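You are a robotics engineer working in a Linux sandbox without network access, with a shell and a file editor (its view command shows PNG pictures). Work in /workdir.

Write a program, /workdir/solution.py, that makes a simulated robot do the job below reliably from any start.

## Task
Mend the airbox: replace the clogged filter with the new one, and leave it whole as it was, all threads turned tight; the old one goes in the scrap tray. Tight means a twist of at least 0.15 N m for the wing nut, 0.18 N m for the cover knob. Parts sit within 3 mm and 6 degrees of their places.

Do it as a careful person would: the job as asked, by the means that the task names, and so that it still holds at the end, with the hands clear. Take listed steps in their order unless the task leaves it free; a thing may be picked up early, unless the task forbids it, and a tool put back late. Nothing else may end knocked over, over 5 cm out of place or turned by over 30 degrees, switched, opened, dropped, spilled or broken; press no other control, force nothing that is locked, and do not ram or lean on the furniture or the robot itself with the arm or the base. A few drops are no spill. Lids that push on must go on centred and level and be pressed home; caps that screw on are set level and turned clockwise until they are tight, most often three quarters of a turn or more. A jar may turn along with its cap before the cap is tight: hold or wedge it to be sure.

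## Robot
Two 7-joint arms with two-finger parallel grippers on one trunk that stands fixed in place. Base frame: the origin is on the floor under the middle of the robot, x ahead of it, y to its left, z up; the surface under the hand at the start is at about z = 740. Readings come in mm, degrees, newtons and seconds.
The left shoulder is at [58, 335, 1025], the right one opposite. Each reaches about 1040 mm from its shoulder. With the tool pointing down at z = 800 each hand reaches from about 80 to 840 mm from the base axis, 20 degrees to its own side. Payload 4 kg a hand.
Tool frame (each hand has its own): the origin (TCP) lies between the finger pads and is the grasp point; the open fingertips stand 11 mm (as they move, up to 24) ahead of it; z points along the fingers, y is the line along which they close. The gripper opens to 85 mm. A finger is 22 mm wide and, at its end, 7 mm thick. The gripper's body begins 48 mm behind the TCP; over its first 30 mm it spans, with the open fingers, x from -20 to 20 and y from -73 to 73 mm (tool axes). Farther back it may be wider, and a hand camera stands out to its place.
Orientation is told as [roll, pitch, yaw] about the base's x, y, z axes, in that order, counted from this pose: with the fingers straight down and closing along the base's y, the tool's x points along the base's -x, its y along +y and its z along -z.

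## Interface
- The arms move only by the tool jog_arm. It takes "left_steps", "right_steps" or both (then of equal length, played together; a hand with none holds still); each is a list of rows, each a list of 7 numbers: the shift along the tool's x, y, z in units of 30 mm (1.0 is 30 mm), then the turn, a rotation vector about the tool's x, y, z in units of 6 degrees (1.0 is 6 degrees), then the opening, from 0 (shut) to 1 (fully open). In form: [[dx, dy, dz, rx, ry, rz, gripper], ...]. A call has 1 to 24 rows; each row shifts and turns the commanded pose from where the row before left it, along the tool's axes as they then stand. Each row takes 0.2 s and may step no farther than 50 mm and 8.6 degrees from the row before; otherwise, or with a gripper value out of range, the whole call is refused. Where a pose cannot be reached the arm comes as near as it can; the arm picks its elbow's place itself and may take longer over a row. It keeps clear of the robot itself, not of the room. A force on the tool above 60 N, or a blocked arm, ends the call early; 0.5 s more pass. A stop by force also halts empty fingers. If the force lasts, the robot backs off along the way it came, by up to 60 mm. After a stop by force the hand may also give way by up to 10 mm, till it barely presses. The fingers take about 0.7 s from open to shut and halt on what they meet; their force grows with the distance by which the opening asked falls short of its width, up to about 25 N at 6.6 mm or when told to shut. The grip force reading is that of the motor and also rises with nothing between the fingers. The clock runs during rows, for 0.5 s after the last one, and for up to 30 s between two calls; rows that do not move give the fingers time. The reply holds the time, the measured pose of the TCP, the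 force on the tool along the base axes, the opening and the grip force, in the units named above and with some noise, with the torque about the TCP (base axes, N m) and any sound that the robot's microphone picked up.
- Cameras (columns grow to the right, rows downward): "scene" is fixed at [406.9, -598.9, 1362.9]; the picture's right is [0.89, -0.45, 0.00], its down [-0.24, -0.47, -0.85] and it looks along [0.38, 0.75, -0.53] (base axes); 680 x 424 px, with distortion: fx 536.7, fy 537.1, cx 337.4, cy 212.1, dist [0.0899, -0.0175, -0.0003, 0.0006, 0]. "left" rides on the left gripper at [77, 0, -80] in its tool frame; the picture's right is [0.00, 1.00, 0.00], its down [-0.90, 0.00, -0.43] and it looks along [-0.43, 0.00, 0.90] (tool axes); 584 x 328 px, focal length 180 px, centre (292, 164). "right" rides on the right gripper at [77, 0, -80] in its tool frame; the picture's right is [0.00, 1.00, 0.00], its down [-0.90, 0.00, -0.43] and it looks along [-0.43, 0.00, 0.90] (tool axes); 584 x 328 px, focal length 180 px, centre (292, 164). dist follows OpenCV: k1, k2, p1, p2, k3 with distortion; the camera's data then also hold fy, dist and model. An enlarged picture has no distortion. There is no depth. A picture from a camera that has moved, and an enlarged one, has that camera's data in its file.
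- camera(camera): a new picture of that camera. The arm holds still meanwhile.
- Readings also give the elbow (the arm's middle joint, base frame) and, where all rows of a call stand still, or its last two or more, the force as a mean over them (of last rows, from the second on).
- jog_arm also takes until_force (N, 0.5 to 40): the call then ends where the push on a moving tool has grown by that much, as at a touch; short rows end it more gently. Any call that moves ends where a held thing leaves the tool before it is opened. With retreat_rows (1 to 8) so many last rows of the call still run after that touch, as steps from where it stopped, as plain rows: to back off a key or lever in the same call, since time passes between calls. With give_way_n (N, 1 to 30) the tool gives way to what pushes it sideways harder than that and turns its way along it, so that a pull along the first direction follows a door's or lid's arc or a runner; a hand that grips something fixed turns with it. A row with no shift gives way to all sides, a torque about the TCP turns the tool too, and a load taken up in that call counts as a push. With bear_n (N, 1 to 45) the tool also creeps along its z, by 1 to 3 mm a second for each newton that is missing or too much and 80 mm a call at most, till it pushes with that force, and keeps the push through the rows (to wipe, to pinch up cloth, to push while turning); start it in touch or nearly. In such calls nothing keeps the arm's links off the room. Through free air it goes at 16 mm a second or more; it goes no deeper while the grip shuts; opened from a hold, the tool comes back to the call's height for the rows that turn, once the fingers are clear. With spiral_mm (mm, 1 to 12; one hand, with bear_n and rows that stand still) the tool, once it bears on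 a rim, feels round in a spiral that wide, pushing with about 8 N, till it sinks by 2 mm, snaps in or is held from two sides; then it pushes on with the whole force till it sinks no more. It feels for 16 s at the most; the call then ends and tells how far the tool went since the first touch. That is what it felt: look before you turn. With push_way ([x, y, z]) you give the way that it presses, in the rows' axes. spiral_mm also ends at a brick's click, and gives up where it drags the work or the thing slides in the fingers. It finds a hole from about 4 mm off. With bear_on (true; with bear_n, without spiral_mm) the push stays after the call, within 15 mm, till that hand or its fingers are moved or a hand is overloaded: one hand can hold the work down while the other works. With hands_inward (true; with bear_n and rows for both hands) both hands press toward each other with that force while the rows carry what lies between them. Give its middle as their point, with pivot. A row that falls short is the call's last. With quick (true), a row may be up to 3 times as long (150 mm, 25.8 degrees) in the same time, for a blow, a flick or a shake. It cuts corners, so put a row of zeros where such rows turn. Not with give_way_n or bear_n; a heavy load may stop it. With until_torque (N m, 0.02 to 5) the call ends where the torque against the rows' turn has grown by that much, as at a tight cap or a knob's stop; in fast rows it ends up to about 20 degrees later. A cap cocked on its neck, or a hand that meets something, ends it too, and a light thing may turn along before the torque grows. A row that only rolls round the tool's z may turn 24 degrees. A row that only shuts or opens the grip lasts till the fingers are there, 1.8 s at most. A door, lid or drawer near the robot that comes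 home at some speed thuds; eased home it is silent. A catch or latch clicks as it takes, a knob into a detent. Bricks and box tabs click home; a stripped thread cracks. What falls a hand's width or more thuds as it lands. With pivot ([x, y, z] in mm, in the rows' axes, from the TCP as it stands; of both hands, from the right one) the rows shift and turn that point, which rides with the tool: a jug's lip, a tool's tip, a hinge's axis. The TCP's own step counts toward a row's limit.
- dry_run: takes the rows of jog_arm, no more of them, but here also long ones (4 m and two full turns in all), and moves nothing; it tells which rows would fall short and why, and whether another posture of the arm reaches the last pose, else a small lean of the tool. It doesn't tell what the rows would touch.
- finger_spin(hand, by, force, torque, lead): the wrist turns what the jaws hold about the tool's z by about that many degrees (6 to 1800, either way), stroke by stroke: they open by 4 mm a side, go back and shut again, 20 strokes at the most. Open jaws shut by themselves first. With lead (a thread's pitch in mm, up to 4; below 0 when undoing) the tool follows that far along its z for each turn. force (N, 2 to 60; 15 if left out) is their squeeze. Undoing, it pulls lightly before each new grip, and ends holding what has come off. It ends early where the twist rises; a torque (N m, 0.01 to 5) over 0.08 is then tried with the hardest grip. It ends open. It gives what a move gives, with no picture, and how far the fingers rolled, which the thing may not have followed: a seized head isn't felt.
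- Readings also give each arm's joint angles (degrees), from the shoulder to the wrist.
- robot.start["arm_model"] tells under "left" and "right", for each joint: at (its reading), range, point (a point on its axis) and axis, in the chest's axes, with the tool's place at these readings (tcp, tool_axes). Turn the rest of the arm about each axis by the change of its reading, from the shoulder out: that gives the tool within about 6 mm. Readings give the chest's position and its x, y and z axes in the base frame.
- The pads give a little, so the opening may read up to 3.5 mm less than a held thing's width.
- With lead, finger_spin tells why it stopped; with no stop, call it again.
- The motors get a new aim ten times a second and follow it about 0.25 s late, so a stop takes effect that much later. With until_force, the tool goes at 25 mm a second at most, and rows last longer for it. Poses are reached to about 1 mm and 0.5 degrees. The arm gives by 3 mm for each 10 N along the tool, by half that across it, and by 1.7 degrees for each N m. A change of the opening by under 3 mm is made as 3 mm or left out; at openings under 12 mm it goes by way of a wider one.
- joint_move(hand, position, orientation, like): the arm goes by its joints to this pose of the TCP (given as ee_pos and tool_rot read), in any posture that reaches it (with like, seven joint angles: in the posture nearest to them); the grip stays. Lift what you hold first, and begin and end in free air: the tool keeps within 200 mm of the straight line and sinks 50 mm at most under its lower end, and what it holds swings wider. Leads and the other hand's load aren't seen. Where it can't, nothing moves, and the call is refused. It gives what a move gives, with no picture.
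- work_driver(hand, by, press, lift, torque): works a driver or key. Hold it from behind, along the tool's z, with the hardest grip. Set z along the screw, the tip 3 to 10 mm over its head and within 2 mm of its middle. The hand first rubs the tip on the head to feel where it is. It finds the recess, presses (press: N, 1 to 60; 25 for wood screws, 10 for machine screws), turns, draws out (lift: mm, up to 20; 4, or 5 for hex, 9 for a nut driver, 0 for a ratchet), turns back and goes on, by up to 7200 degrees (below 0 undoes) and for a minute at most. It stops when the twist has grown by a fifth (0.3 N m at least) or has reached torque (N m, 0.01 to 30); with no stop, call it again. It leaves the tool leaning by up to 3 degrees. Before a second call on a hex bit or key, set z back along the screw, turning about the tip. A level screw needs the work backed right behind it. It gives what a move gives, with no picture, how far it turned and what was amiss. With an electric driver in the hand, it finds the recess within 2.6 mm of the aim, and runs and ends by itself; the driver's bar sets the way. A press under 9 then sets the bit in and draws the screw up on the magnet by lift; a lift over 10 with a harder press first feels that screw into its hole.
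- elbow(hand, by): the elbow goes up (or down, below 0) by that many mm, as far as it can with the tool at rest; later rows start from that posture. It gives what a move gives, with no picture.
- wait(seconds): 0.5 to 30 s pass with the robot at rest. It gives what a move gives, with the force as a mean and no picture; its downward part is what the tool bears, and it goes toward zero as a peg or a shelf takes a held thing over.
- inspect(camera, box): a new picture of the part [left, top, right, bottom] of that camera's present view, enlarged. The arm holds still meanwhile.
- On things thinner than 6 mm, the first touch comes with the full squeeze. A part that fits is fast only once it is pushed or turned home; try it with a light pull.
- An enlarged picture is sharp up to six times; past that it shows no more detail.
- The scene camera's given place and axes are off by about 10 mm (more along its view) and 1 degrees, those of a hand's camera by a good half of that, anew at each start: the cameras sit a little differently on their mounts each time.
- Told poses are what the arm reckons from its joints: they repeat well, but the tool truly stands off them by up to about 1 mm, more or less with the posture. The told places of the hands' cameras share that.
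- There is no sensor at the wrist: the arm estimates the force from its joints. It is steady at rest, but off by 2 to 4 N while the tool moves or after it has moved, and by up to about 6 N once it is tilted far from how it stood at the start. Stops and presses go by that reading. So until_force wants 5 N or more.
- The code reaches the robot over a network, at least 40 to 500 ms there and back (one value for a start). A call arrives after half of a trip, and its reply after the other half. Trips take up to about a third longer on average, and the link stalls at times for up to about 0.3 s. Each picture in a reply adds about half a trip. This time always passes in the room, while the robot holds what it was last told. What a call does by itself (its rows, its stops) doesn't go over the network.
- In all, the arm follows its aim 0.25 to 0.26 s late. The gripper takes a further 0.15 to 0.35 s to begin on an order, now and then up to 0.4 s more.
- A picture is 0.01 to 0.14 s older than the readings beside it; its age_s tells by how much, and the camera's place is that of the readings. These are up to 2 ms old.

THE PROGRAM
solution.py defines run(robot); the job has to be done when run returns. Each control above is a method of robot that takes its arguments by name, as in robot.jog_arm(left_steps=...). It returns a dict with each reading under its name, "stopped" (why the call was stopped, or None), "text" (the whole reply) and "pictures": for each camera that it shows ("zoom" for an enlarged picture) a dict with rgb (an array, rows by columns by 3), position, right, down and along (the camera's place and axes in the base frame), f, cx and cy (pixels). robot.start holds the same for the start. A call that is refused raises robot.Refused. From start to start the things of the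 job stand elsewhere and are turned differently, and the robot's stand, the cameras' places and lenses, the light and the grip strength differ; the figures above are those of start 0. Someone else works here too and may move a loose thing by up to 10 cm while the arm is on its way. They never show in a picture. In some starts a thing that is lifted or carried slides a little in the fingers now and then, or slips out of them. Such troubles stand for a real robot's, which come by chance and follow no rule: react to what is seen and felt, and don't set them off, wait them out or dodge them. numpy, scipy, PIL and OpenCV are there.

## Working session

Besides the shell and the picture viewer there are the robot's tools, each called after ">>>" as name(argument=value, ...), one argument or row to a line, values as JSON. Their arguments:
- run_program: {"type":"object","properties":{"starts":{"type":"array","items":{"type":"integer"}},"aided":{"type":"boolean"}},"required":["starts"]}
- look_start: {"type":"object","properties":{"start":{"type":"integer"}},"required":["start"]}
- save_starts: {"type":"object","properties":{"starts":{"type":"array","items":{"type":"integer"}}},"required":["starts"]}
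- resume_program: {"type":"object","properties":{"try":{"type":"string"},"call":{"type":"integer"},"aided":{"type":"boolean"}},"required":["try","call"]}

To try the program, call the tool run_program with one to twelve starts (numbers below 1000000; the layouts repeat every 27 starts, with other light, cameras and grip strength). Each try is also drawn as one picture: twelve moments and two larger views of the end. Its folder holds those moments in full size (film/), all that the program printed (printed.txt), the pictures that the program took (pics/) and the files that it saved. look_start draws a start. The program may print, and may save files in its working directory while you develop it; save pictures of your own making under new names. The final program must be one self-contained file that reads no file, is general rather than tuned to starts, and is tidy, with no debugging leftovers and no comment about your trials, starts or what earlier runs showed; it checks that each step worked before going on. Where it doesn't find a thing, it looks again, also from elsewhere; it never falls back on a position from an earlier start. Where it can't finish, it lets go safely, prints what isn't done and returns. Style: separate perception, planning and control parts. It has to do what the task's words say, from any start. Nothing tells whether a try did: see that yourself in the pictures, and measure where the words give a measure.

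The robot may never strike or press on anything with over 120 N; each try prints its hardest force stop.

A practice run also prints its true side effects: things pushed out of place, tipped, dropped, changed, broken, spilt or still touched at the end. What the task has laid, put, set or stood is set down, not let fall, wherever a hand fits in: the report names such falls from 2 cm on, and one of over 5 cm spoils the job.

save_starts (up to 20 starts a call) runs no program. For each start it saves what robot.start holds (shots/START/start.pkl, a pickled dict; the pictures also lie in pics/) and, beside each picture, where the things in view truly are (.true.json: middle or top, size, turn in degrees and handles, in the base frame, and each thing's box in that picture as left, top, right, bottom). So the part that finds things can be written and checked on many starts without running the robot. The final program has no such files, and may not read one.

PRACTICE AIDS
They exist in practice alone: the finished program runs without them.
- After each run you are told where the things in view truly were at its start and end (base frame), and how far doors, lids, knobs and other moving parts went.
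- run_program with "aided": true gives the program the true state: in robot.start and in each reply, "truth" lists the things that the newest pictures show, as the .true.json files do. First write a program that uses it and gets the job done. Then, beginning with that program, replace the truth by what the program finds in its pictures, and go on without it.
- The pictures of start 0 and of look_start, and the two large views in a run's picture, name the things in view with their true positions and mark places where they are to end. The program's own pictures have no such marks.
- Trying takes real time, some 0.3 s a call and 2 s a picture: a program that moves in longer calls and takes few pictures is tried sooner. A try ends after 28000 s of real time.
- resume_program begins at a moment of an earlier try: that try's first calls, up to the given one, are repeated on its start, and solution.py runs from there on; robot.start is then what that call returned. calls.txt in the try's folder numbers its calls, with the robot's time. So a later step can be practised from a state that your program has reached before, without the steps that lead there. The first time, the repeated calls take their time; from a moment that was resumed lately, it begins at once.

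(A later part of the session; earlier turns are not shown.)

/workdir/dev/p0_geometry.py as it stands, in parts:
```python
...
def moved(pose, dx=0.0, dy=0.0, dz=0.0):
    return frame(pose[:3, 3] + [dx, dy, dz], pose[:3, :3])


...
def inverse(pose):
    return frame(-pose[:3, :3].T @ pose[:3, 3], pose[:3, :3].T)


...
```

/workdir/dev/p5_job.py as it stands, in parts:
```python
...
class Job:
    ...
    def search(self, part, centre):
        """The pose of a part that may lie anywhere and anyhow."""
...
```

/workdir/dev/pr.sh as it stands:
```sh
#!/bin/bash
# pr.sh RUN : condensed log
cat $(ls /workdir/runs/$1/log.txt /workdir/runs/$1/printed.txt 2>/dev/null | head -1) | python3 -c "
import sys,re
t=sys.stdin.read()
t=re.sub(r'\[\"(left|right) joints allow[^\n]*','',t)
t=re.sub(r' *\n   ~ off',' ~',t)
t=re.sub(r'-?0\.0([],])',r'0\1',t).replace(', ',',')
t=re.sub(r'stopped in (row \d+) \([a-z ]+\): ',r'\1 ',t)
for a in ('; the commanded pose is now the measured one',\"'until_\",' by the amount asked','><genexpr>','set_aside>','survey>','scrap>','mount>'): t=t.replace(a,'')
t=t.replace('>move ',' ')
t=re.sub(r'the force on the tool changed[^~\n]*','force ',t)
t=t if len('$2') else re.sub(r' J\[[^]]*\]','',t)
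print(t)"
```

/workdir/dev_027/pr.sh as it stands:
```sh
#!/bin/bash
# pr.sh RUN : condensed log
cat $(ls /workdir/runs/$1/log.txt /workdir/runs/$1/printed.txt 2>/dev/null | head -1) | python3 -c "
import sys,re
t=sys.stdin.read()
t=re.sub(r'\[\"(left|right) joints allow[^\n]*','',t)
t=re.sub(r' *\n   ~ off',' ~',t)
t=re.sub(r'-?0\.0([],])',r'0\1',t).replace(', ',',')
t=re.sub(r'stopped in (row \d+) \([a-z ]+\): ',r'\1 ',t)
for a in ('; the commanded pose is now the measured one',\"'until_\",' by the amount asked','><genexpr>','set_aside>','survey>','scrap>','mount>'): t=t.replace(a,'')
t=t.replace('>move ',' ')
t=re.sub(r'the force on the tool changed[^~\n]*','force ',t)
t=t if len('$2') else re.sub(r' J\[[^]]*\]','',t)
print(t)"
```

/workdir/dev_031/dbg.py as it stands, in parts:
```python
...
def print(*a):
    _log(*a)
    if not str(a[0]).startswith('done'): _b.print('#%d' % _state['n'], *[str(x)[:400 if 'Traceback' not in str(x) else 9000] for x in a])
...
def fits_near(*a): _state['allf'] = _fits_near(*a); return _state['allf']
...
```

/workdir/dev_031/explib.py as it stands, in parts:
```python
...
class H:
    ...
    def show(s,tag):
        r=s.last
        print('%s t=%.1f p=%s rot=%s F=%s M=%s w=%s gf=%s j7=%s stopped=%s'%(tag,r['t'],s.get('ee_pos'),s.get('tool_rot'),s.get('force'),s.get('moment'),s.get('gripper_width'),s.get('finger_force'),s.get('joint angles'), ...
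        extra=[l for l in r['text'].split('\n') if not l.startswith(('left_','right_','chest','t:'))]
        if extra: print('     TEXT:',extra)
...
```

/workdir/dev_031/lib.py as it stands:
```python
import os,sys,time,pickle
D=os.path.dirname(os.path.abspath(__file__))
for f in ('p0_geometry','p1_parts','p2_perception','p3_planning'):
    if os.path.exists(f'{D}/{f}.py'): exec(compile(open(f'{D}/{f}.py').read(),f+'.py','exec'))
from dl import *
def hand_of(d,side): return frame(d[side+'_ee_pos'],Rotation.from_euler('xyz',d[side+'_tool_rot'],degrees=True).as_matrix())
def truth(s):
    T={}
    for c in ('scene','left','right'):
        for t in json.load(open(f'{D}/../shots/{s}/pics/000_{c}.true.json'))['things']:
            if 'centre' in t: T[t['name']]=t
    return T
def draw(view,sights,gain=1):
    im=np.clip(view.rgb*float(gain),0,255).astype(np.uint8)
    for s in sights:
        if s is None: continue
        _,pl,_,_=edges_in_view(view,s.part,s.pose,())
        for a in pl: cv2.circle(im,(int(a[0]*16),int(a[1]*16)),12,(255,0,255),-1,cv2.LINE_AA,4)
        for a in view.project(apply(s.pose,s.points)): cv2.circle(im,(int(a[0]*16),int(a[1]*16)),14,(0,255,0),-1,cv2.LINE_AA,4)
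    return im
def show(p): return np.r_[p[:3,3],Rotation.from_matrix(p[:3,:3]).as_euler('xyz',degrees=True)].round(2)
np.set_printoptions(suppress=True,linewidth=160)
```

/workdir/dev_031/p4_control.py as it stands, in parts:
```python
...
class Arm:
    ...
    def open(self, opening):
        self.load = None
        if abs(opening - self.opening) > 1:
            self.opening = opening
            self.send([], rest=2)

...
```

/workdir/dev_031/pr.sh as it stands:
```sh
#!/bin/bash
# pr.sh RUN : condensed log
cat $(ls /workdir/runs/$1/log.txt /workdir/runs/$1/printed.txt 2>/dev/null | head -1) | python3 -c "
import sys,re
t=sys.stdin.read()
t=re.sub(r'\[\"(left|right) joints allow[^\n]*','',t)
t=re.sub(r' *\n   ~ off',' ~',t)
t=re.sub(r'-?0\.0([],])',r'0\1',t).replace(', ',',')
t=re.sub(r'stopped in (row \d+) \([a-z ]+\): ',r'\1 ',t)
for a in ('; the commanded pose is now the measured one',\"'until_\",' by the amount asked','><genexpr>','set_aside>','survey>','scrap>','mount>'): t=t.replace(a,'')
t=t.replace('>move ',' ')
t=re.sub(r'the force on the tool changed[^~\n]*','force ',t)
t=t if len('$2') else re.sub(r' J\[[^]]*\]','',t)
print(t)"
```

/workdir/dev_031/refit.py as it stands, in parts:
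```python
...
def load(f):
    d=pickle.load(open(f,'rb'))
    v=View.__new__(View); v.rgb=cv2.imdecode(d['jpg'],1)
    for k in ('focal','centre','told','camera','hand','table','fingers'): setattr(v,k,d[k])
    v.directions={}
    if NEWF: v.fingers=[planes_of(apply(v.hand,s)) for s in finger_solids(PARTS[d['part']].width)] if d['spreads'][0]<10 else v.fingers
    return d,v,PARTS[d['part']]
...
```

>>> run_program(
  starts=[108,109,110,112,114,115,117,119,120,121,123,124],
  aided=true,
)

```text
start 108: the program ran to its end; ended at 1177 s after 524 calls; force stops 0; side effects: none; picture: runs/032_start108/film.png
truly, at the start (base frame, mm): new filter middle [681.0, -111.0, 765.0], turned -61.0 degrees; airbox cover middle [600.0, 50.0, 819.0], turned -90.0 degrees; cover knob middle [600.0, 50.0, 878.0], turned -90.0 degrees; scrap tray top [710.0, 248.0, 744.0], turned -75.0 degrees; scrap tray middle [710.0, 248.0, 755.0], turned -75.0 degrees
truly, at the end (base frame, mm): new filter middle [600.0, 50.0, 795.0], turned -89.0 degrees; airbox cover middle [601.0, 50.0, 819.0], turned -90.0 degrees; cover knob middle [600.0, 50.0, 878.0], turned -100.0 degrees; clogged filter middle [712.0, 245.0, 769.0], turned -76.0 degrees
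#268 the new filter left the fingers; looking for it again
#524 real seconds 1128

start 109: the program ran to its end; ended at 1218 s after 551 calls; force stops 0; side effects: none; picture: runs/032_start109/film.png
truly, at the start (base frame, mm): new filter middle [616.0, -230.0, 765.0], turned -17.0 degrees; airbox cover middle [650.0, 0.0, 819.0], turned -90.0 degrees; cover knob middle [650.0, 0.0, 878.0], turned -90.0 degrees; scrap tray top [635.0, 250.0, 744.0], turned -54.0 degrees; scrap tray middle [635.0, 250.0, 755.0], turned -54.0 degrees
truly, at the end (base frame, mm): new filter middle [650.0, -1.0, 795.0], turned -90.0 degrees; airbox cover middle [651.0, 0.0, 819.0], turned -90.0 degrees; cover knob middle [650.0, 0.0, 878.0], turned -103.0 degrees; clogged filter middle [636.0, 250.0, 769.0], turned -54.0 degrees; scrap tray top [635.0, 250.0, 744.0], turned -54.0 degrees; scrap tray middle [635.0, 250.0, 755.0], turned -54.0 degrees
#244 the new filter was missed by the fingers; looking for it again
#551 real seconds 1193

start 110: the program ran to its end; ended at 1087 s after 503 calls; force stops 0; side effects: none; picture: runs/032_start110/film.png
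truly, at the start (base frame, mm): new filter middle [496.0, -143.0, 765.0], turned -13.0 degrees; airbox cover middle [600.0, 0.0, 819.0], turned -90.0 degrees; cover knob middle [600.0, 0.0, 878.0], turned -90.0 degrees; scrap tray top [623.0, 206.0, 744.0], turned -119.0 degrees; scrap tray middle [623.0, 206.0, 755.0], turned -119.0 degrees
truly, at the end (base frame, mm): new filter middle [600.0, -1.0, 795.0], turned -90.0 degrees; airbox cover middle [600.0, 0.0, 819.0], turned -90.0 degrees; cover knob middle [600.0, 0.0, 878.0], turned 132.0 degrees; clogged filter middle [625.0, 207.0, 769.0], turned 60.0 degrees; scrap tray middle [623.0, 206.0, 755.0], turned -119.0 degrees
#220 the clogged filter left the fingers; looking for it again
#503 real seconds 1065

start 112: the program ran to its end; ended at 1109 s after 512 calls; force stops 0; side effects: none; picture: runs/032_start112/film.png
truly, at the start (base frame, mm): new filter middle [648.0, -74.0, 765.0], turned -37.0 degrees; airbox cover middle [600.0, 100.0, 819.0], turned -90.0 degrees; cover knob middle [600.0, 100.0, 878.0], turned -90.0 degrees; scrap tray top [646.0, 369.0, 744.0], turned -110.0 degrees; scrap tray middle [646.0, 369.0, 755.0], turned -110.0 degrees
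truly, at the end (base frame, mm): new filter middle [601.0, 100.0, 795.0], turned -90.0 degrees; airbox cover middle [601.0, 100.0, 819.0], turned -90.0 degrees; cover knob middle [600.0, 100.0, 878.0], turned -110.0 degrees; clogged filter middle [644.0, 369.0, 769.0], turned 70.0 degrees; scrap tray top [646.0, 369.0, 744.0], turned -110.0 degrees; scrap tray middle [646.0, 369.0, 755.0], turned -110.0 degrees
#512 real seconds 1100

start 114: the program ran to its end; ended at 1163 s after 526 calls; force stops 0; side effects: none; picture: runs/032_start114/film.png
truly, at the start (base frame, mm): new filter middle [802.0, 268.0, 765.0], turned 24.0 degrees; airbox cover middle [566.0, 424.0, 819.0], turned -45.0 degrees; cover knob middle [566.0, 424.0, 878.0], turned -45.0 degrees; scrap tray top [477.0, 659.0, 744.0], turned -55.0 degrees; scrap tray middle [477.0, 659.0, 755.0], turned -55.0 degrees; leaflet middle [719.0, 716.0, 873.0], turned -42.0 degrees
truly, at the end (base frame, mm): new filter middle [566.0, 425.0, 795.0], turned -45.0 degrees; airbox cover middle [566.0, 425.0, 819.0], turned -45.0 degrees; cover knob middle [566.0, 424.0, 878.0], turned -68.0 degrees; clogged filter middle [478.0, 659.0, 769.0], turned 124.0 degrees; scrap tray top [477.0, 659.0, 744.0], turned -55.0 degrees; scrap tray middle [477.0, 659.0, 755.0], turned -55.0 degrees; leaflet middle [719.0, 716.0, 873.0], turned -42.0 degrees
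#116 the cover left the fingers; looking for it again
#526 real seconds 1114

start 115: the program ran to its end; ended at 1158 s after 532 calls; force stops 0; side effects: none; picture: runs/032_start115/film.png
truly, at the start (base frame, mm): new filter middle [504.0, -309.0, 765.0], turned -148.0 degrees; airbox cover middle [650.0, -50.0, 819.0], turned -90.0 degrees; cover knob middle [650.0, -50.0, 878.0], turned -90.0 degrees; scrap tray top [729.0, 200.0, 744.0], turned -126.0 degrees
truly, at the end (base frame, mm): new filter middle [650.0, -50.0, 795.0], turned -90.0 degrees; airbox cover middle [650.0, -50.0, 819.0], turned -90.0 degrees; cover knob middle [650.0, -50.0, 878.0], turned -106.0 degrees; clogged filter middle [722.0, 206.0, 769.0], turned -126.0 degrees; scrap tray top [729.0, 200.0, 744.0], turned -126.0 degrees
#192 the sealing plate left the fingers; looking for it again
#220 the clogged filter left the fingers; looking for it again
#532 real seconds 1149

start 117: the program ran to its end; ended at 1751 s after 729 calls; force stops 0; side effects: none; picture: runs/032_start117/film.png
truly, at the start (base frame, mm): new filter middle [614.0, -378.0, 765.0], turned 7.0 degrees; airbox cover middle [600.0, -100.0, 819.0], turned -90.0 degrees; cover knob middle [600.0, -100.0, 878.0], turned -90.0 degrees; scrap tray top [651.0, 144.0, 744.0], turned -74.0 degrees; scrap tray middle [651.0, 144.0, 755.0], turned -74.0 degrees
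truly, at the end (base frame, mm): new filter middle [601.0, -100.0, 795.0], turned 90.0 degrees; airbox cover middle [600.0, -99.0, 819.0], turned -90.0 degrees; cover knob middle [600.0, -100.0, 878.0], turned -114.0 degrees; scrap tray top [651.0, 144.0, 744.0], turned -74.0 degrees
#263 the new filter left the fingers; looking for it again
#287 the new filter left the fingers; looking for it again
#313 the new filter left the fingers; looking for it again
#508 the cover left the fingers; looking for it again
#729 real seconds 1551

start 119: the program ran to its end; ended at 1125 s after 543 calls; force stops 0; side effects: none; picture: runs/032_start119/film.png
truly, at the start (base frame, mm): new filter middle [499.0, 40.0, 765.0], turned -176.0 degrees; airbox cover middle [650.0, 100.0, 819.0], turned -90.0 degrees; cover knob middle [650.0, 100.0, 878.0], turned -90.0 degrees; scrap tray top [644.0, 351.0, 744.0], turned -95.0 degrees
truly, at the end (base frame, mm): new filter middle [651.0, 99.0, 795.0], turned 91.0 degrees; airbox cover middle [650.0, 100.0, 819.0], turned -90.0 degrees; cover knob middle [650.0, 100.0, 878.0], turned -95.0 degrees; clogged filter middle [642.0, 354.0, 769.0], turned 85.0 degrees; scrap tray middle [644.0, 351.0, 755.0], turned -95.0 degrees
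#399 the cover is not as it was; looking for it again
#543 real seconds 1142

start 120: the program ran to its end; ended at 1173 s after 536 calls; force stops 0; side effects: none; picture: runs/032_start120/film.png
truly, at the start (base frame, mm): new filter middle [579.0, -227.0, 765.0], turned 12.0 degrees; airbox cover middle [600.0, -50.0, 819.0], turned -90.0 degrees; cover knob middle [600.0, -50.0, 878.0], turned -90.0 degrees; scrap tray top [683.0, 160.0, 744.0], turned -98.0 degrees
truly, at the end (base frame, mm): new filter middle [599.0, -49.0, 795.0], turned 90.0 degrees; airbox cover middle [600.0, -49.0, 819.0], turned -90.0 degrees; cover knob middle [600.0, -50.0, 878.0], turned -102.0 degrees; clogged filter middle [683.0, 159.0, 769.0], turned 83.0 degrees; scrap tray top [683.0, 160.0, 744.0], turned -98.0 degrees
#536 real seconds 1176

start 121: the program ran to its end; ended at 1251 s after 604 calls; force stops 0; side effects: none; picture: runs/032_start121/film.png
truly, at the start (base frame, mm): new filter middle [611.0, -232.0, 765.0], turned 120.0 degrees; airbox cover middle [600.0, 0.0, 819.0], turned -90.0 degrees; cover knob middle [600.0, 0.0, 878.0], turned -90.0 degrees; scrap tray top [489.0, 236.0, 744.0], turned -82.0 degrees; scrap tray middle [489.0, 236.0, 755.0], turned -82.0 degrees
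truly, at the end (base frame, mm): new filter middle [601.0, 0.0, 795.0], turned 90.0 degrees; airbox cover middle [600.0, 1.0, 819.0], turned -90.0 degrees; cover knob middle [600.0, 0.0, 878.0], turned -105.0 degrees; scrap tray middle [489.0, 237.0, 755.0], turned -82.0 degrees
#219 the clogged filter left the fingers; looking for it again
#306 the new filter left the fingers; looking for it again
#604 real seconds 1224

start 123: the program ran to its end; ended at 1076 s after 517 calls; force stops 0; side effects: none; picture: runs/032_start123/film.png
truly, at the start (base frame, mm): new filter middle [725.0, -233.0, 765.0], turned -72.0 degrees; airbox cover middle [650.0, 0.0, 819.0], turned -90.0 degrees; cover knob middle [650.0, 0.0, 878.0], turned -90.0 degrees; scrap tray top [761.0, 182.0, 744.0], turned -88.0 degrees
truly, at the end (base frame, mm): new filter middle [650.0, 0.0, 795.0], turned -90.0 degrees; airbox cover middle [649.0, 0.0, 819.0], turned -90.0 degrees; cover knob middle [650.0, 0.0, 878.0], turned -111.0 degrees; clogged filter middle [763.0, 181.0, 769.0], turned -88.0 degrees; scrap tray top [761.0, 182.0, 744.0], turned -88.0 degrees
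#517 real seconds 1054

start 124: the program ran to its end; ended at 457 s after 210 calls; force stops 0; side effects: ac knob is still touched; picture: runs/032_start124/film.png
truly, at the start (base frame, mm): new filter middle [579.0, -177.0, 765.0], turned 50.0 degrees; airbox cover middle [650.0, 0.0, 819.0], turned -90.0 degrees; cover knob middle [650.0, 0.0, 878.0], turned -90.0 degrees; scrap tray top [711.0, 240.0, 744.0], turned -78.0 degrees
truly, at the end (base frame, mm): new filter middle [579.0, -177.0, 765.0], turned 50.0 degrees; airbox cover middle [650.0, 0.0, 819.0], turned -90.0 degrees; cover knob middle [509.0, 125.0, 781.0], turned 140.0 degrees; scrap tray top [711.0, 240.0, 744.0], turned -78.0 degrees; scrap tray middle [711.0, 240.0, 755.0], turned -78.0 degrees
e to rest where it should; choosing another place
#112 the cover knob does not come to rest where it should; choosing another place
#116 the cover knob does not come to rest where it should; choosing another place
#120 the cover knob does not come to rest where it should; choosing another place
#125 the cover knob does not come to rest where it should; choosing another place
#129 the cover knob does not come to rest where it should; choosing another place
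#133 the cover knob does not come to rest where it should; choosing another place
#137 the cover knob does not come to rest where it should; choosing another place
#141 the cover knob does not come to rest where it should; choosing another place
#145 the cover knob does not come to rest where it should; choosing another place
#149 the cover knob does not come to rest where it should; choosing another place
#153 the cover knob does not come to rest where it should; choosing another place
#157 the cover knob does not come to rest where it should; choosing another place
#161 the cover knob does not come to rest where it should; choosing another place
#165 the cover knob does not come to rest where it should; choosing another place
#169 the cover knob does not come to rest where it should; choosing another place
#173 the cover knob does not come to rest where it should; choosing another place
#177 the cover knob does not come to rest where it should; choosing another place
#181 the cover knob does not come to rest where it should; choosing another place
#185 the cover knob does not come to rest where it should; choosing another place
#189 the cover knob does not come to rest where it should; choosing another place
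#193 the cover knob does not come to rest where it should; choosing another place
#197 the cover knob does not come to rest where it should; choosing another place
#201 the cover knob does not come to rest where it should; choosing another place
#205 the cover knob does not come to rest where it should; choosing another place
#209 the cover knob does not come to rest where it should; choosing another place
#210 stopping: there is no room on the table for the cover knob
#210 while letting go: there is no room on the table for the cover knob
#210 not done: take off the cover knob; take off the cover; take off the wing nut; take off the sealing plate; put the clogged filter in the tray; fit the new filter; fit the sealing plate; fit the wing nut; fit the cover; fit the cover knob
#210 real seconds 460
```

```bash
cd /workdir/dev && cat cl.sh; W=230 ./cl.sh 032_start124 55 112 | tail -50 | cut -c1-260
```

```text
#!/bin/bash
# cl.sh RUN FROM TO [J]: very condensed log
./pr.sh $1 $4 | awk -v a=$2 -v b=$3 '{ if (match($0,/#[0-9]+/)) n=substr($0,RSTART+1,RLENGTH-1)+0; if (n>=a && n<=b) print }' | sed -E 's/recover>//; s/stand_up>stand_up>/su>/; s/search>search>//; s/set_down>set_down/sd/; s/lower_onto_stud>lower_onto_stud/los/; s/ t[0-9]+ / /; s/ n[0-9]+ d\[[^]]*\] r-?[0-9]+ / /; s/ Mz[-0-9.]*//; s/ ~ \[[^]]*\] \[[^]]*\]//; s/hand_over>go_over>go/ho/' | cut -c1-${W:-190}
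#71 l take_off>unscrew>regrip g52  -> [649.5,0,899.4] [-0.1,-0.1,30.3] F[1.3,0.1,1.0] w52.0 
#72 l take_off>unscrew>regrip>shut_on g0  -> [649.8,0,899.7] [-0.1,-0.1,30.4] F[2.9,-0.6,-0.1] w33.2 
#73 l take_off>unscrew g0  -> [650,1.0,900.1] [0,0.1,-89.5] F[2.2,2.8,2.1] w33.6 h 134.1
#74 l take_off>unscrew>lifts_off g0  -> [650,1.0,900.1] [0,0.2,-89.5] F[3.8,2.4,-4.2] w33.2 h 134.1
#75 l take_off>unscrew>regrip>open g52  -> [650,1.0,900.1] [0,0.2,-89.4] F[1.3,0.4,1.3] w52.0 
#76 l take_off>unscrew>regrip g52  -> [650.4,0.5,899.9] [-0.1,-0.1,30.5] F[2.4,0.1,-0.4] w52.0 
#77 l take_off>unscrew>regrip>shut_on g0  -> [650.2,0.4,900.3] [-0.3,-0.2,30.5] F[4.9,-1.4,-0.5] w32.8 
#78 l take_off>unscrew g0  -> [649.7,0.5,900.8] [0.1,0,-89.5] F[2.0,0.7,2.0] w32.8 h 134.8
#79 l take_off>unscrew>lifts_off g0  -> [649.3,0.6,904.8] [0.1,0,-89.7] F[0.6,0.1,-2.1] w32.8 h 138.8
#80 l take_off>lift_off_stud>shift g0 {force': 15} -> [649.5,0.5,915.0] [0.1,0,-89.7] F[0.5,-1.4,-0.3] w32.8 h 149.0
   LOC #81 take_off>check_hold cover knob NONE shares [0.4,0.39,0.37] col 0.47 pose [649.65,-4.57,891.5,0.07,1.11,-89.72] inhand [5.25,0.06,-22.88,0,1.24,0.03] TRUE [650,0] 876.0 -89.0 9
#82 l put_aside>put_down>set_down>travel>go>follow g0  -> [554.7,199.8,804.3] [-0.1,0.2,164.8] F[1.5,-0.7,-1.7] w32.4 h 38.3
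#83 l put_aside>put_down>set_down>lower>shift g0 {force': 7} -> [554.5,200.1,777.8] [-0.1,0.1,164.8] F[0.9,0.8,-0.1] w32.4 h 11.8
#84 l put_aside>put_down>set_down>lower>shift g0 {force': 7} -> [554.8,199.8,777.7] [-0.1,0.2,164.8] F[1.1,1.0,1.4] w32.4 STOP row 5 force h 11.7
the cover knob does not come to rest where it should; choosing another place
#85 l put_aside>put_down>set_down>shift g0  -> [554.8,199.8,808.0] [-0.1,0.2,164.7] F[-0.3,1.2,-2.6] w32.4 h 42.0
#86 l put_aside>put_down>set_down>travel>go>follow g0  -> [540.2,305.1,804.2] [0,0.2,176.3] F[2.3,0.9,-3.1] w32.4 h 38.2
#87 l put_aside>put_down>set_down>lower>shift g0 {force': 7} -> [539.5,305.3,778.1] [0,0.1,176.3] F[1.3,0.6,-0.5] w32.4 h 12.1
#88 l put_aside>put_down>set_down>lower>shift g0 {force': 7} -> [540,305.0,777.6] [0,0.1,176.2] F[1.9,0.1,-1.1] w32.4 STOP row 6 force h 11.6
the cover knob does not come to rest where it should; choosing another place
#89 l put_aside>put_down>set_down>shift g0  -> [539.2,305.0,808.1] [0,0.1,176.3] F[-0.5,-0.4,-1.0] w32.4 h 42.1
#90 l put_aside>put_down>set_down>travel>go>follow g0  -> [540.1,410.1,803.8] [0,0,-171.2] F[1.4,0.9,-1.8] w32.4 h 37.8
#91 l put_aside>put_down>set_down>lower>shift g0 {force': 7} -> [539.6,409.7,777.6] [0,0,-171.2] F[-0.4,0,-0.2] w32.4 h 11.6
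#92 l put_aside>put_down>set_down>lower>shift g0 {force': 7} -> [539.9,409.7,777.6] [0,0,-171.2] F[-0.6,0.8,0.5] w32.4 STOP row 5 force h 11.6
the cover knob does not come to rest where it should; choosing another place
#93 l put_aside>put_down>set_down>shift g0  -> [539.9,409.6,808.0] [0,0,-171.2] F[0.6,0.5,-0.6] w32.4 h 42.0
#94 l put_aside>put_down>set_down>travel>go>follow g0  -> [644.4,409.8,804.1] [0.1,0,-172.7] F[1.1,1.1,-1.3] w32.4 h 38.1
#95 l put_aside>put_down>set_down>lower>shift g0 {force': 7} -> [644.7,409.8,778.1] [0.2,0.1,-172.8] F[-0.6,-0.3,-0.7] w32.4 h 12.1
#96 l put_aside>put_down>set_down>lower>shift g0 {force': 7} -> [644.8,409.6,777.5] [0.1,0.1,-172.7] F[0.3,0.3,-0.7] w32.4 STOP row 6 force h 11.5
the cover knob does not come to rest where it should; choosing another place
#97 l put_aside>put_down>set_down>shift g0  -> [644.5,409.8,807.8] [0.1,0.1,-172.7] F[0.1,-1.0,-0.8] w32.4 h 41.8
#98 l put_aside>put_down>set_down>travel>go>follow g0  -> [644.9,515.0,803.9] [0.1,-0.2,-162.9] F[0.3,1.2,-1.7] w32.4 h 37.9
#99 l put_aside>put_down>set_down>lower>shift g0 {force': 7} -> [645.0,514.7,778.5] [0.1,-0.1,-163.0] F[0.7,1.0,0] w32.4 h 12.5
#100 l put_aside>put_down>set_down>lower>shift g0 {force': 7} -> [645.0,514.6,777.6] [0,-0.1,-163.0] F[1.5,0.5,0.1] w32.4 STOP row 6 force h 11.6
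the cover knob does not come to rest where it should; choosing another place
#101 l put_aside>put_down>set_down>shift g0  -> [644.5,514.7,807.2] [0,-0.2,-163.0] F[1.1,-0.4,-1.6] w32.4 h 41.2
#102 l put_aside>put_down>set_down>travel>go>follow g0  -> [539.0,514.3,803.6] [0,0.2,-159.9] F[1.8,1.4,-0.5] w32.4 h 37.6
#103 l put_aside>put_down>set_down>lower>shift g0 {force': 7} -> [539.7,515.4,777.9] [-0.1,0.1,-159.9] F[0.3,0.9,0] w32.4 h 11.9
#104 l put_aside>put_down>set_down>lower>shift g0 {force': 7} -> [539.8,515.5,777.6] [-0.1,0.1,-159.9] F[1.1,0,-0.1] w32.4 STOP row 5 force h 11.6
the cover knob does not come to rest where it should; choosing another place
#105 l put_aside>put_down>set_down>shift g0  -> [539.6,515.0,807.4] [-0.1,0.1,-159.9] F[1.1,0.7,-0.1] w32.4 h 41.4
#106 l put_aside>put_down>set_down>travel>go>follow g0  -> [479.0,245.8,804.4] [-0.2,0.1,168.1] F[0.3,0.9,-1.2] w32.4 h 38.4
#107 l put_aside>put_down>set_down>lower>shift g0 {force': 7} -> [479.5,245.1,777.8] [-0.1,0.1,168.1] F[1.6,1.0,1.4] w32.4 h 11.8
#108 l put_aside>put_down>set_down>lower>shift g0 {force': 7} -> [479.7,244.9,777.5] [-0.1,0.1,168.1] F[2.3,0.8,0.1] w32.4 STOP row 5 force h 11.5
the cover knob does not come to rest where it should; choosing another place
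#109 l put_aside>put_down>set_down>shift g0  -> [479.4,245.2,807.6] [-0.1,0.1,168.1] F[0.5,0.6,-1.9] w32.4 h 41.6
#110 l put_aside>put_down>set_down>travel>go>follow g0  -> [508.8,4.3,804.3] [-0.2,0.3,143.8] F[1.1,0.6,-2.3] w32.4 h 38.3
#111 l put_aside>put_down>set_down>lower>shift g0 {force': 7} -> [508.9,5.4,778.3] [0,-0.1,143.8] F[1.2,-0.3,-1.3] w32.4 h 12.3
#112 l put_aside>put_down>set_down>lower>shift g0 {force': 7} -> [509.2,5.4,777.5] [0,-0.1,143.8] F[0.9,0.4,-1.9] w32.4 STOP row 7 force h 11.5
the cover knob does not come to rest where it should; choosing another place
```

View /workdir/runs/032_start124/film.png

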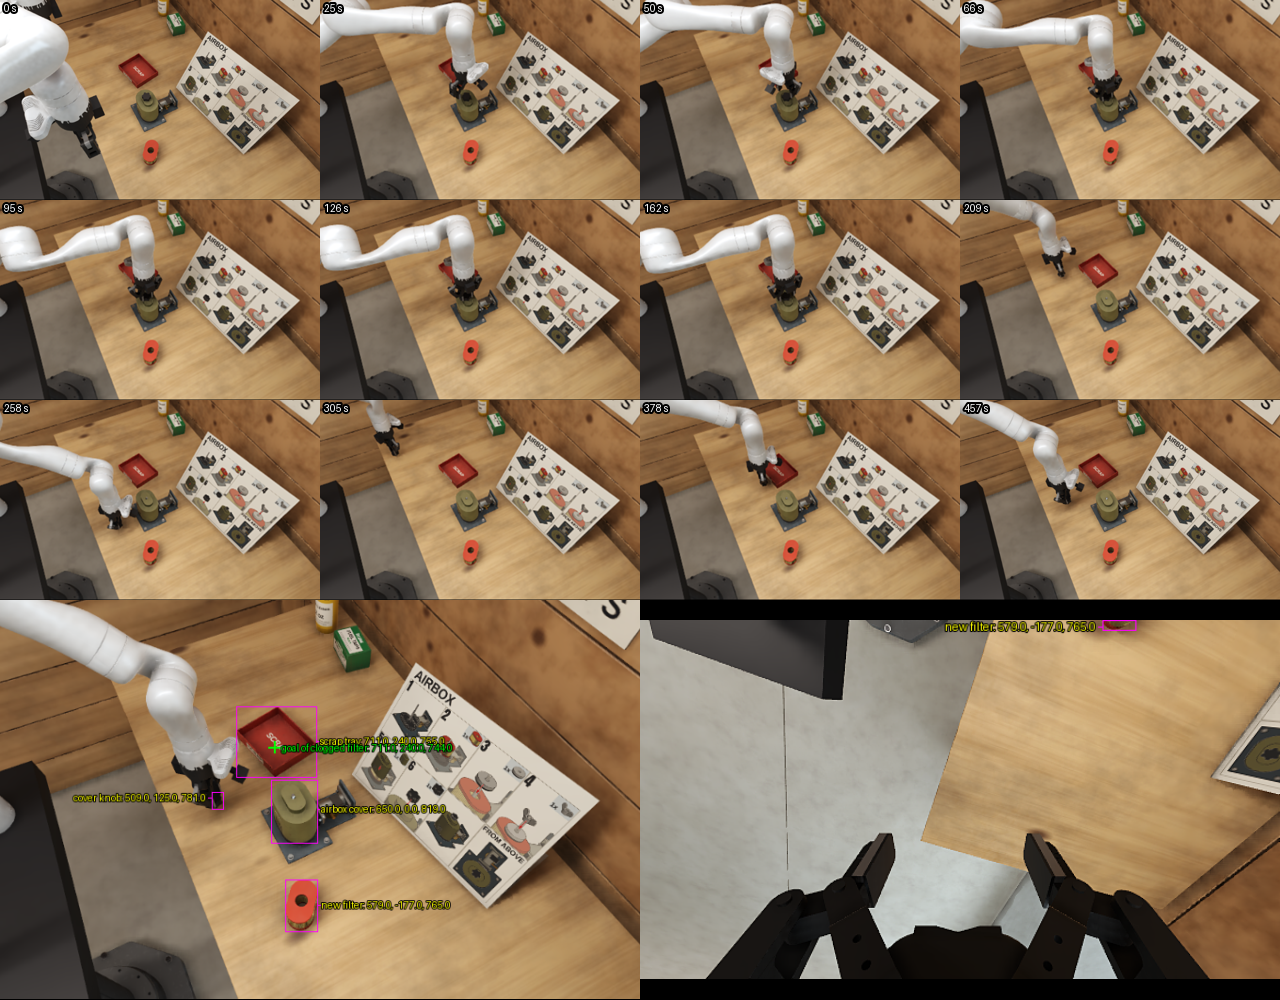

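```bash
cd /workdir/runs && grep -h "LOC.*check_hold" 02[79]_*/log.txt 03[0-2]_*/log.txt | wc -l; grep "LOC.*check_hold.*NONE" 02[79]_*/log.txt 03[0-2]_*/log.txt | sed -E 's/\/log.txt: +LOC//; s/ col [^ ]+//' | cut -c1-230; python3 - <<'E'
import re,glob,ast
for f in sorted(glob.glob('/workdir/runs/0[23]*_start*/log.txt')):
    if not re.search(r'/0(27|29|30|31|32)_',f): continue
    for l in open(f):
        m=re.search(r'LOC (#\d+) \S*check_hold (.*?) ok .*inhand (\[.*?\])',l)
        if m:
            g={'cover knob':26,'cover':108,'wing nut':26,'sealing plate':25,'new filter':65,'clogged filter':65}[m[2]]
            v=ast.literal_eval(m[3])
            if abs(v[2]+g)>4 or abs(v[4])>5: print(f[14:27],m[1],m[2],round(v[2]+g,1),v[0],v[4])
E
for s in 117 121; do grep "LOC.*clogged" 032_start$s/log.txt | tail -1 | cut -c1-220; done
```

```text
881
027_start7 #406 mount>pick_up>check_hold cover NONE shares [0.93, 0.92, 0.92] pose [660.05, -340.24, 770.0, 0.14, -0.1, 179.71] inhand [0.66, -0.03, -108.49, 0.01, -0.25, 0.05] TRUE [660.0, -341.0] 770.0 179.0 0
029_start37 #375 mount>pick_up>check_hold cover NONE shares [0.94, 0.94, 0.94] pose [704.96, -308.9, 769.74, -0.19, -0.05, -177.76] inhand [0.35, -0.05, -109.27, 0.03, -0.04, 0.04] TRUE [705.0, -309.0] 770.0 -178.0 0
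031_start61 #411 mount>pick_up>check_hold cover NONE shares [0.91, 0.91, 0.91] pose [657.94, -340.47, 769.96, 0.15, -0.16, 178.84] inhand [0.14, 0.0, -108.01, -0.01, -0.03, 0.05] TRUE [658.0, -340.0] 770.0 179.0 0
031_start90 #459 mount>pick_up>check_hold cover NONE shares [0.93, 0.93, 0.93] pose [682.88, -269.48, 770.56, -0.05, -0.11, -160.98] inhand [-0.37, 0.01, -106.64, -0.01, 0.27, -0.03] TRUE [684.0, -270.0] 769.0 -161.0 0
031_start93 #434 mount>pick_up>check_hold cover NONE shares [0.93, 0.93, 0.93] pose [704.4, -341.04, 770.24, 0.26, -0.16, 179.54] inhand [-0.05, -0.04, -108.13, 0.0, -0.11, 0.12] TRUE [704.0, -342.0] 770.0 179.0 0
032_start120 #418 mount>pick_up>check_hold cover NONE shares [0.93, 0.93, 0.93] pose [706.96, -339.32, 770.39, -0.06, -0.02, 179.54] inhand [0.4, 0.02, -108.39, 0.0, -0.04, -0.09] TRUE [707.0, -340.0] 770.0 180.0 0
032_start124 #81 set_aside>take_off>check_hold cover knob NONE shares [0.4, 0.39, 0.37] pose [649.65, -4.57, 891.5, 0.07, 1.11, -89.72] inhand [5.25, 0.06, -22.88, -0.0, 1.24, 0.03] TRUE [650.0, 0.0] 876.0 -89.0 9
027_start2/lo #434 cover knob -4.7 0.2 0.23
027_start5/lo #411 cover knob -4.4 0.06 0.35
029_start31/l #412 cover -7.4 -0.31 0.06
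029_start31/l #415 cover -7.4 -0.41 -0.01
029_start37/l #377 cover -7.3 0.02 0.12
029_start66/l #448 cover -7.7 -0.42 0.05
030_start6/lo #254 new filter 0.1 5.4 5.08
030_start60/l #260 new filter 0.5 5.99 5.43
031_start87/l #242 new filter 0.6 6.85 5.28
031_start90/l #494 cover knob 6.0 0.37 -0.21
032_start114/ #267 new filter 0.3 6.11 5.15
032_start117/ #99 cover -6.5 -0.3 0.05
032_start117/ #506 cover -4.4 0.51 0.07
   LOC #246 scrap>find_on_table>look clogged filter ok shares [0.79, 0.79, 0.79] col 0.99 pose [664.97, 145.21, 750.08, -0.0, -0.0, 105.99] TRUE [657.0, 146.0] 744.0 106.0 0
   LOC #273 scrap>find_on_table>look clogged filter ok shares [0.9, 0.89, 0.89] col 0.99 pose [488.23, 236.03, 744.12, 0.0, 0.0, -80.35] TRUE [488.0, 237.0] 744.0 99.0 180
```

```bash
cd /workdir/dev && grep -h "LOC.*check_hold cover NONE" ../runs/0[23]*/log.txt | grep -o "col [0-9.]*" | tr '\n' ' '; echo; grep -h "LOC.* cover ok" ../runs/03[0-2]*/log.txt | grep -o "col [0-9.]*" | awk '{b=int($2*10); h[b]++} END{for(i=0;i<=10;i++) printf "%d:%d ", i, h[i]}'; echo; grep -h "LOC.*NONE shares \[0.[6-9]" ../runs/0[23][0-9]*/log.txt | grep -E "col 0\.[012]" | sed -E 's/.*LOC #[0-9]+ //; s/ shares.*//' | sort | uniq -c | sort -rn | head; cat t14.py | head -30; W=200 ./cl.sh 032_start117 505 660 | grep -E "LOC|CAL|the |DRY" | cut -c1-200 | head -30
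```

```text
col 0.15 col 0.15 col 0.22 col 0.19 col 0.19 col 0.15 
0:0 1:0 2:1 3:2 4:9 5:43 6:95 7:118 8:72 9:88 10:3 
      6 recover>search>search>confirm scrap tray NONE
      6 mount>pick_up>check_hold cover NONE
      2 recover>search>search>confirm cover NONE
      1 recover>search>confirm cover knob NONE
"""t14.py loc.pkl...: draw saved looks"""
from refit import *
ims=[]
for f in sys.argv[1:]:
    d,v,p=load(f); F=fits_near(v,p,d['guess'],d['radius'],d['spreads'],d['others'],d['within'])
    print(f[-22:],[round(s.share,2) for s in F[:3]],round(colour_share(v,p,F[0].pose,d['others']),2),show(F[0].pose),d['truth'] and d['truth']['centre'])
    ims.append(cv2.resize(draw(v,F[:1]),(640,360)))
if len(ims)%2: ims.append(ims[0]*0)
cv2.imwrite('/tmp/a.png',np.vstack([np.hstack(ims[i:i+2]) for i in range(0,len(ims),2)])[...,::-1])
   LOC #506 lower_onto_stud>check_hold cover ok shares [0.88,0.87,0.47] col 0.58 pose [600.74,-101.18,884.12,0.32,-0.04,-90.3] inhand [0.51,-0.06,-112.43,0.01,0.07,0.1] TRUE [600,-100] 883.0 -90.0 0
#508 r lower_onto_stud g0 {force': 7} -> [599.5,-99.0,927.3] [0.2,-0.1,-90.4] F[1.3,-0.7,2.2] w27.6 STOP row 19 the held thing left the tool h 75.0
the cover left the fingers; looking for it again
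   LOC #513 seen_on_stud>look cover NONE shares [0.28,0.25,0.22] col 0.29 pose [605.35,-101.07,791.74,0,0,-81.3] TRUE [616.0,-101.0] 770.0 -96.0 25
   LOC #514 seen_on_stud>look cover NONE shares [0.37,0.31,0.31] col 0.32 pose [600.99,-94.58,768.46,0,0,-99.02] TRUE [616.0,-101.0] 770.0 -96.0 25
   LOC #516 seen_on_stud>look cover NONE shares [0.24,0.24,0.23] col 0.2 pose [603.91,-97.72,786.24,0,0,-105.57] TRUE [616.0,-101.0] 770.0 -96.0 25
   LOC #517 seen_on_stud>look cover NONE shares [0.32,0.32,0.31] col 0.22 pose [600.58,-93.95,771.77,0,0,-114.74] TRUE [616.0,-101.0] 770.0 -96.0 25
   LOC #519 seen_on_stud>look cover NONE shares [0.33,0.29,0.27] col 0.16 pose [603.53,-98.31,793.59,0,0,-178.9] TRUE [616.0,-101.0] 770.0 -96.0 25
   LOC #520 seen_on_stud>look cover NONE shares [0.3,0.27,0.26] col 0.31 pose [599.23,-105.39,775.19,0,0,-3.59] TRUE [616.0,-101.0] 770.0 -96.0 25
   LOC #522 seen_on_stud>look cover NONE shares [0.45,0.42,0.39] col 0.44 pose [601.04,-96.11,796.54,0,0,-64.9] TRUE [616.0,-101.0] 770.0 -96.0 25
   LOC #523 seen_on_stud>look cover NONE shares [0.38,0.37,0.36] col 0.57 pose [596.65,-97.54,768.8,0,0,-47.36] TRUE [616.0,-101.0] 770.0 -96.0 25
   LOC #542 confirm cover NONE shares [0.41,0.4,0.33] col 0.27 pose [641.31,-114.79,924.53,-175.36,-14.06,101.19] TRUE [616.0,-101.0] 770.0 -96.0 25
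   LOC #544 confirm cover NONE shares [0.47,0.47,0.44] col 0.36 pose [648.19,-106.66,924.92,178.22,-8.78,100.52] TRUE [616.0,-101.0] 770.0 -96.0 25
   LOC #547 confirm cover NONE shares [0.46,0.36,0.29] col 0.27 pose [644.54,-108.13,935.25,160.29,-4.29,97.99] TRUE [616.0,-101.0] 770.0 -96.0 25
   LOC #549 confirm cover NONE shares [0.37,0.35,0.34] col 0.05 pose [595.3,-96.66,886.22,-99.79,74.76,-100.45] TRUE [616.0,-101.0] 770.0 -96.0 25
   LOC #551 confirm cover NONE shares [0.38,0.37,0.36] col 0.7 pose [599.84,-93.48,882.92,-94.51,68.8,-100.97] TRUE [616.0,-101.0] 770.0 -96.0 25
   LOC #554 confirm cover NONE shares [0.4,0.37,0.36] col 0.0 pose [613.14,-117.18,868.55,-27.23,82.64,-28.31] TRUE [616.0,-101.0] 770.0 -96.0 25
   LOC #566 confirm cover NONE shares [0.3,0.28,0.21] col 0.1 pose [612.95,-65.2,813.02,145.86,33.31,-123.42] TRUE [616.0,-101.0] 770.0 -96.0 25
   LOC #568 confirm cover NONE shares [0.26,0.24,0.23] col 0.14 pose [608.14,-71.83,829.68,139.46,29.02,-124.68] TRUE [616.0,-101.0] 770.0 -96.0 25
   LOC #571 confirm cover NONE shares [0.29,0.28,0.27] col 0.56 pose [612.08,-79.17,829.17,130.22,14.79,-140.1] TRUE [616.0,-101.0] 770.0 -96.0 25
   LOC #573 confirm cover NONE shares [0.17,0.16,0.14] col 0.26 pose [679.3,-165.41,927.14,-157.53,26.9,17.87] TRUE [616.0,-101.0] 770.0 -96.0 25
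   LOC #575 confirm cover NONE shares [0.2,0.19,0.19] col 0.33 pose [701.32,-154.99,930.84,-158.15,20.33,18.24] TRUE [616.0,-101.0] 770.0 -96.0 25
   LOC #578 confirm cover NONE shares [0.43,0.42,0.39] col 0.28 pose [677.04,-160.46,937.15,-150.54,20.35,26.56] TRUE [616.0,-101.0] 770.0 -96.0 25
   LOC #585 confirm cover ok shares [0.9,0.9,0.59] col 0.56 pose [596.69,-103.44,791.8,24.01,5.92,83.52] TRUE [616.0,-101.0] 770.0 -96.0 25
   LOC #587 confirm cover ok shares [0.92,0.91,0.91] col 0.64 pose [596.71,-103.32,792.17,24.05,5.82,83.54] TRUE [616.0,-101.0] 770.0 -96.0 25
   LOC #590 confirm cover ok shares [0.92,0.92,0.49] col 0.62 pose [596.79,-103.3,791.55,23.97,5.87,83.6] TRUE [616.0,-101.0] 770.0 -96.0 25
   CAL [-0.01,-0.03,-0.06,0,0,0] {'cover': ([596.75,-103.39,791.93,24.02,5.9,83.47],[617.1,-101.1,836.4],25)} 0.17 TRUE [([616.0,-101.0,836.0],-96.0,25)]
#591 DRY every row is in reach
#601 DRY every row is in reach
   LOC #610 stand_up>find_on_table>look cover ok shares [0.93,0.93,0.93] col 0.8 pose [479.89,80.49,740.46,0,0,-134.81] TRUE [479.0,81.0] 740.0 -134.0 0
```

```bash
cd /workdir/dev && export OMP_NUM_THREADS=1 && python3 t14.py ../runs/032_start120/loc0418.pkl ../runs/032_start124/loc0081k.pkl
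```

```text
2_start120/loc0418.pkl [0.93, 0.93, 0.93] 0.15 [ 706.96 -339.32  770.39   -0.06   -0.02  179.54] [707.0, -340.0, 819.0]
_start124/loc0081k.pkl [0.39, 0.38, 0.37] 0.73 [649.64   0.96 877.76   0.07  -0.1  -89.89] [650.0, 0.0, 888.0]
```

View /tmp/a.png

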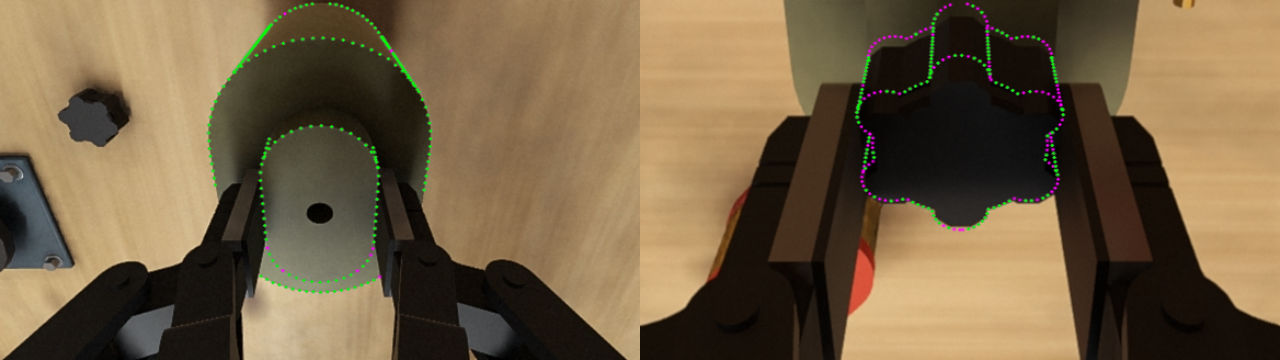

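```bash
cd /workdir/dev && export OMP_NUM_THREADS=1 && cat refit.py | head -30; cat > t15.py <<'E'
from refit import *
import time
for f in sys.argv[1:]:
    d,v,p=load(f)
    for dz in (0,-10):
      for sp in ([4,0.1,6,0.05,10,0.3],):
        t=time.time()
        g=moved(d['guess'],dz=dz)
        F=fits_near(v,p,g,8,np.array(sp),[],0)
        print(dz,[round(s.share,2) for s in F[:4]],[show(inverse(v.hand)@s.pose) for s in F[:2]],round(time.time()-t,2))
cv2.imwrite('/tmp/a.png',cv2.resize(draw(v,F[:1]),(640,360))[...,::-1])
E
python3 t15.py ../runs/032_start124/loc0081k.pkl
```

```text
"""refit.py RUN [filter]: fit the saved looks of a run again with the present code."""
from lib import *
import glob
NEWF=True
PARTS={p.name:p for p in (NEW_FILTER,OLD_FILTER,PLATE,NUT,COVER,KNOB,TRAY)}
def load(f):
    d=pickle.load(open(f,'rb'))
    v=View.__new__(View); v.rgb=cv2.imdecode(d['jpg'],1)
    for k in ('focal','centre','told','camera','hand','table','fingers'): setattr(v,k,d[k])
    v.directions={}
    if NEWF: v.fingers=[planes_of(apply(v.hand,s)) for s in finger_solids(PARTS[d['part']].width)] if d['spreads'][0]<10 else v.fingers
    return d,v,PARTS[d['part']]
if __name__=='__main__':
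  for f in sorted(glob.glob(f'/workdir/runs/{sys.argv[1]}*/loc*.pkl')):
    d,v,p=load(f)
    if len(sys.argv)>2 and sys.argv[2] not in p.name: continue
    held=d['spreads'][0]<10
    sp=HELD.copy() if held else ANY_HEIGHT
    if held and p is NUT: sp[5]=20
    t=time.time(); F=fits_near(v,p,d['guess'],d['radius'],sp,d['others'],35 if held and p is NUT else d['within']); t=time.time()-t
    b=F[0]; T=d['truth']
    print(f[-11:-4],p.name[:8],'%.1fs'%t,[round(s.share,2) for s in F[:4]],show(b.pose).tolist(),('H',show(inverse(v.hand)@b.pose).tolist()) if held else '',T and (T['centre'][:2],T['foot_top_z'][0],T['yaw']))
0 [0.43, 0.41, 0.34] [array([  4.14,   0.02, -22.22,  -0.  ,   3.21,  -0.03]), array([ -0.6 ,   0.06, -36.41,  -0.  ,   0.3 ,  -0.13])] 0.12
-10 [0.69, 0.51, 0.41] [array([ -0.31,   0.04, -36.87,  -0.01,   8.86,  -0.02]), array([ -0.37,   0.08, -35.96,  -0.01,   7.58,  -0.03])] 0.1
```

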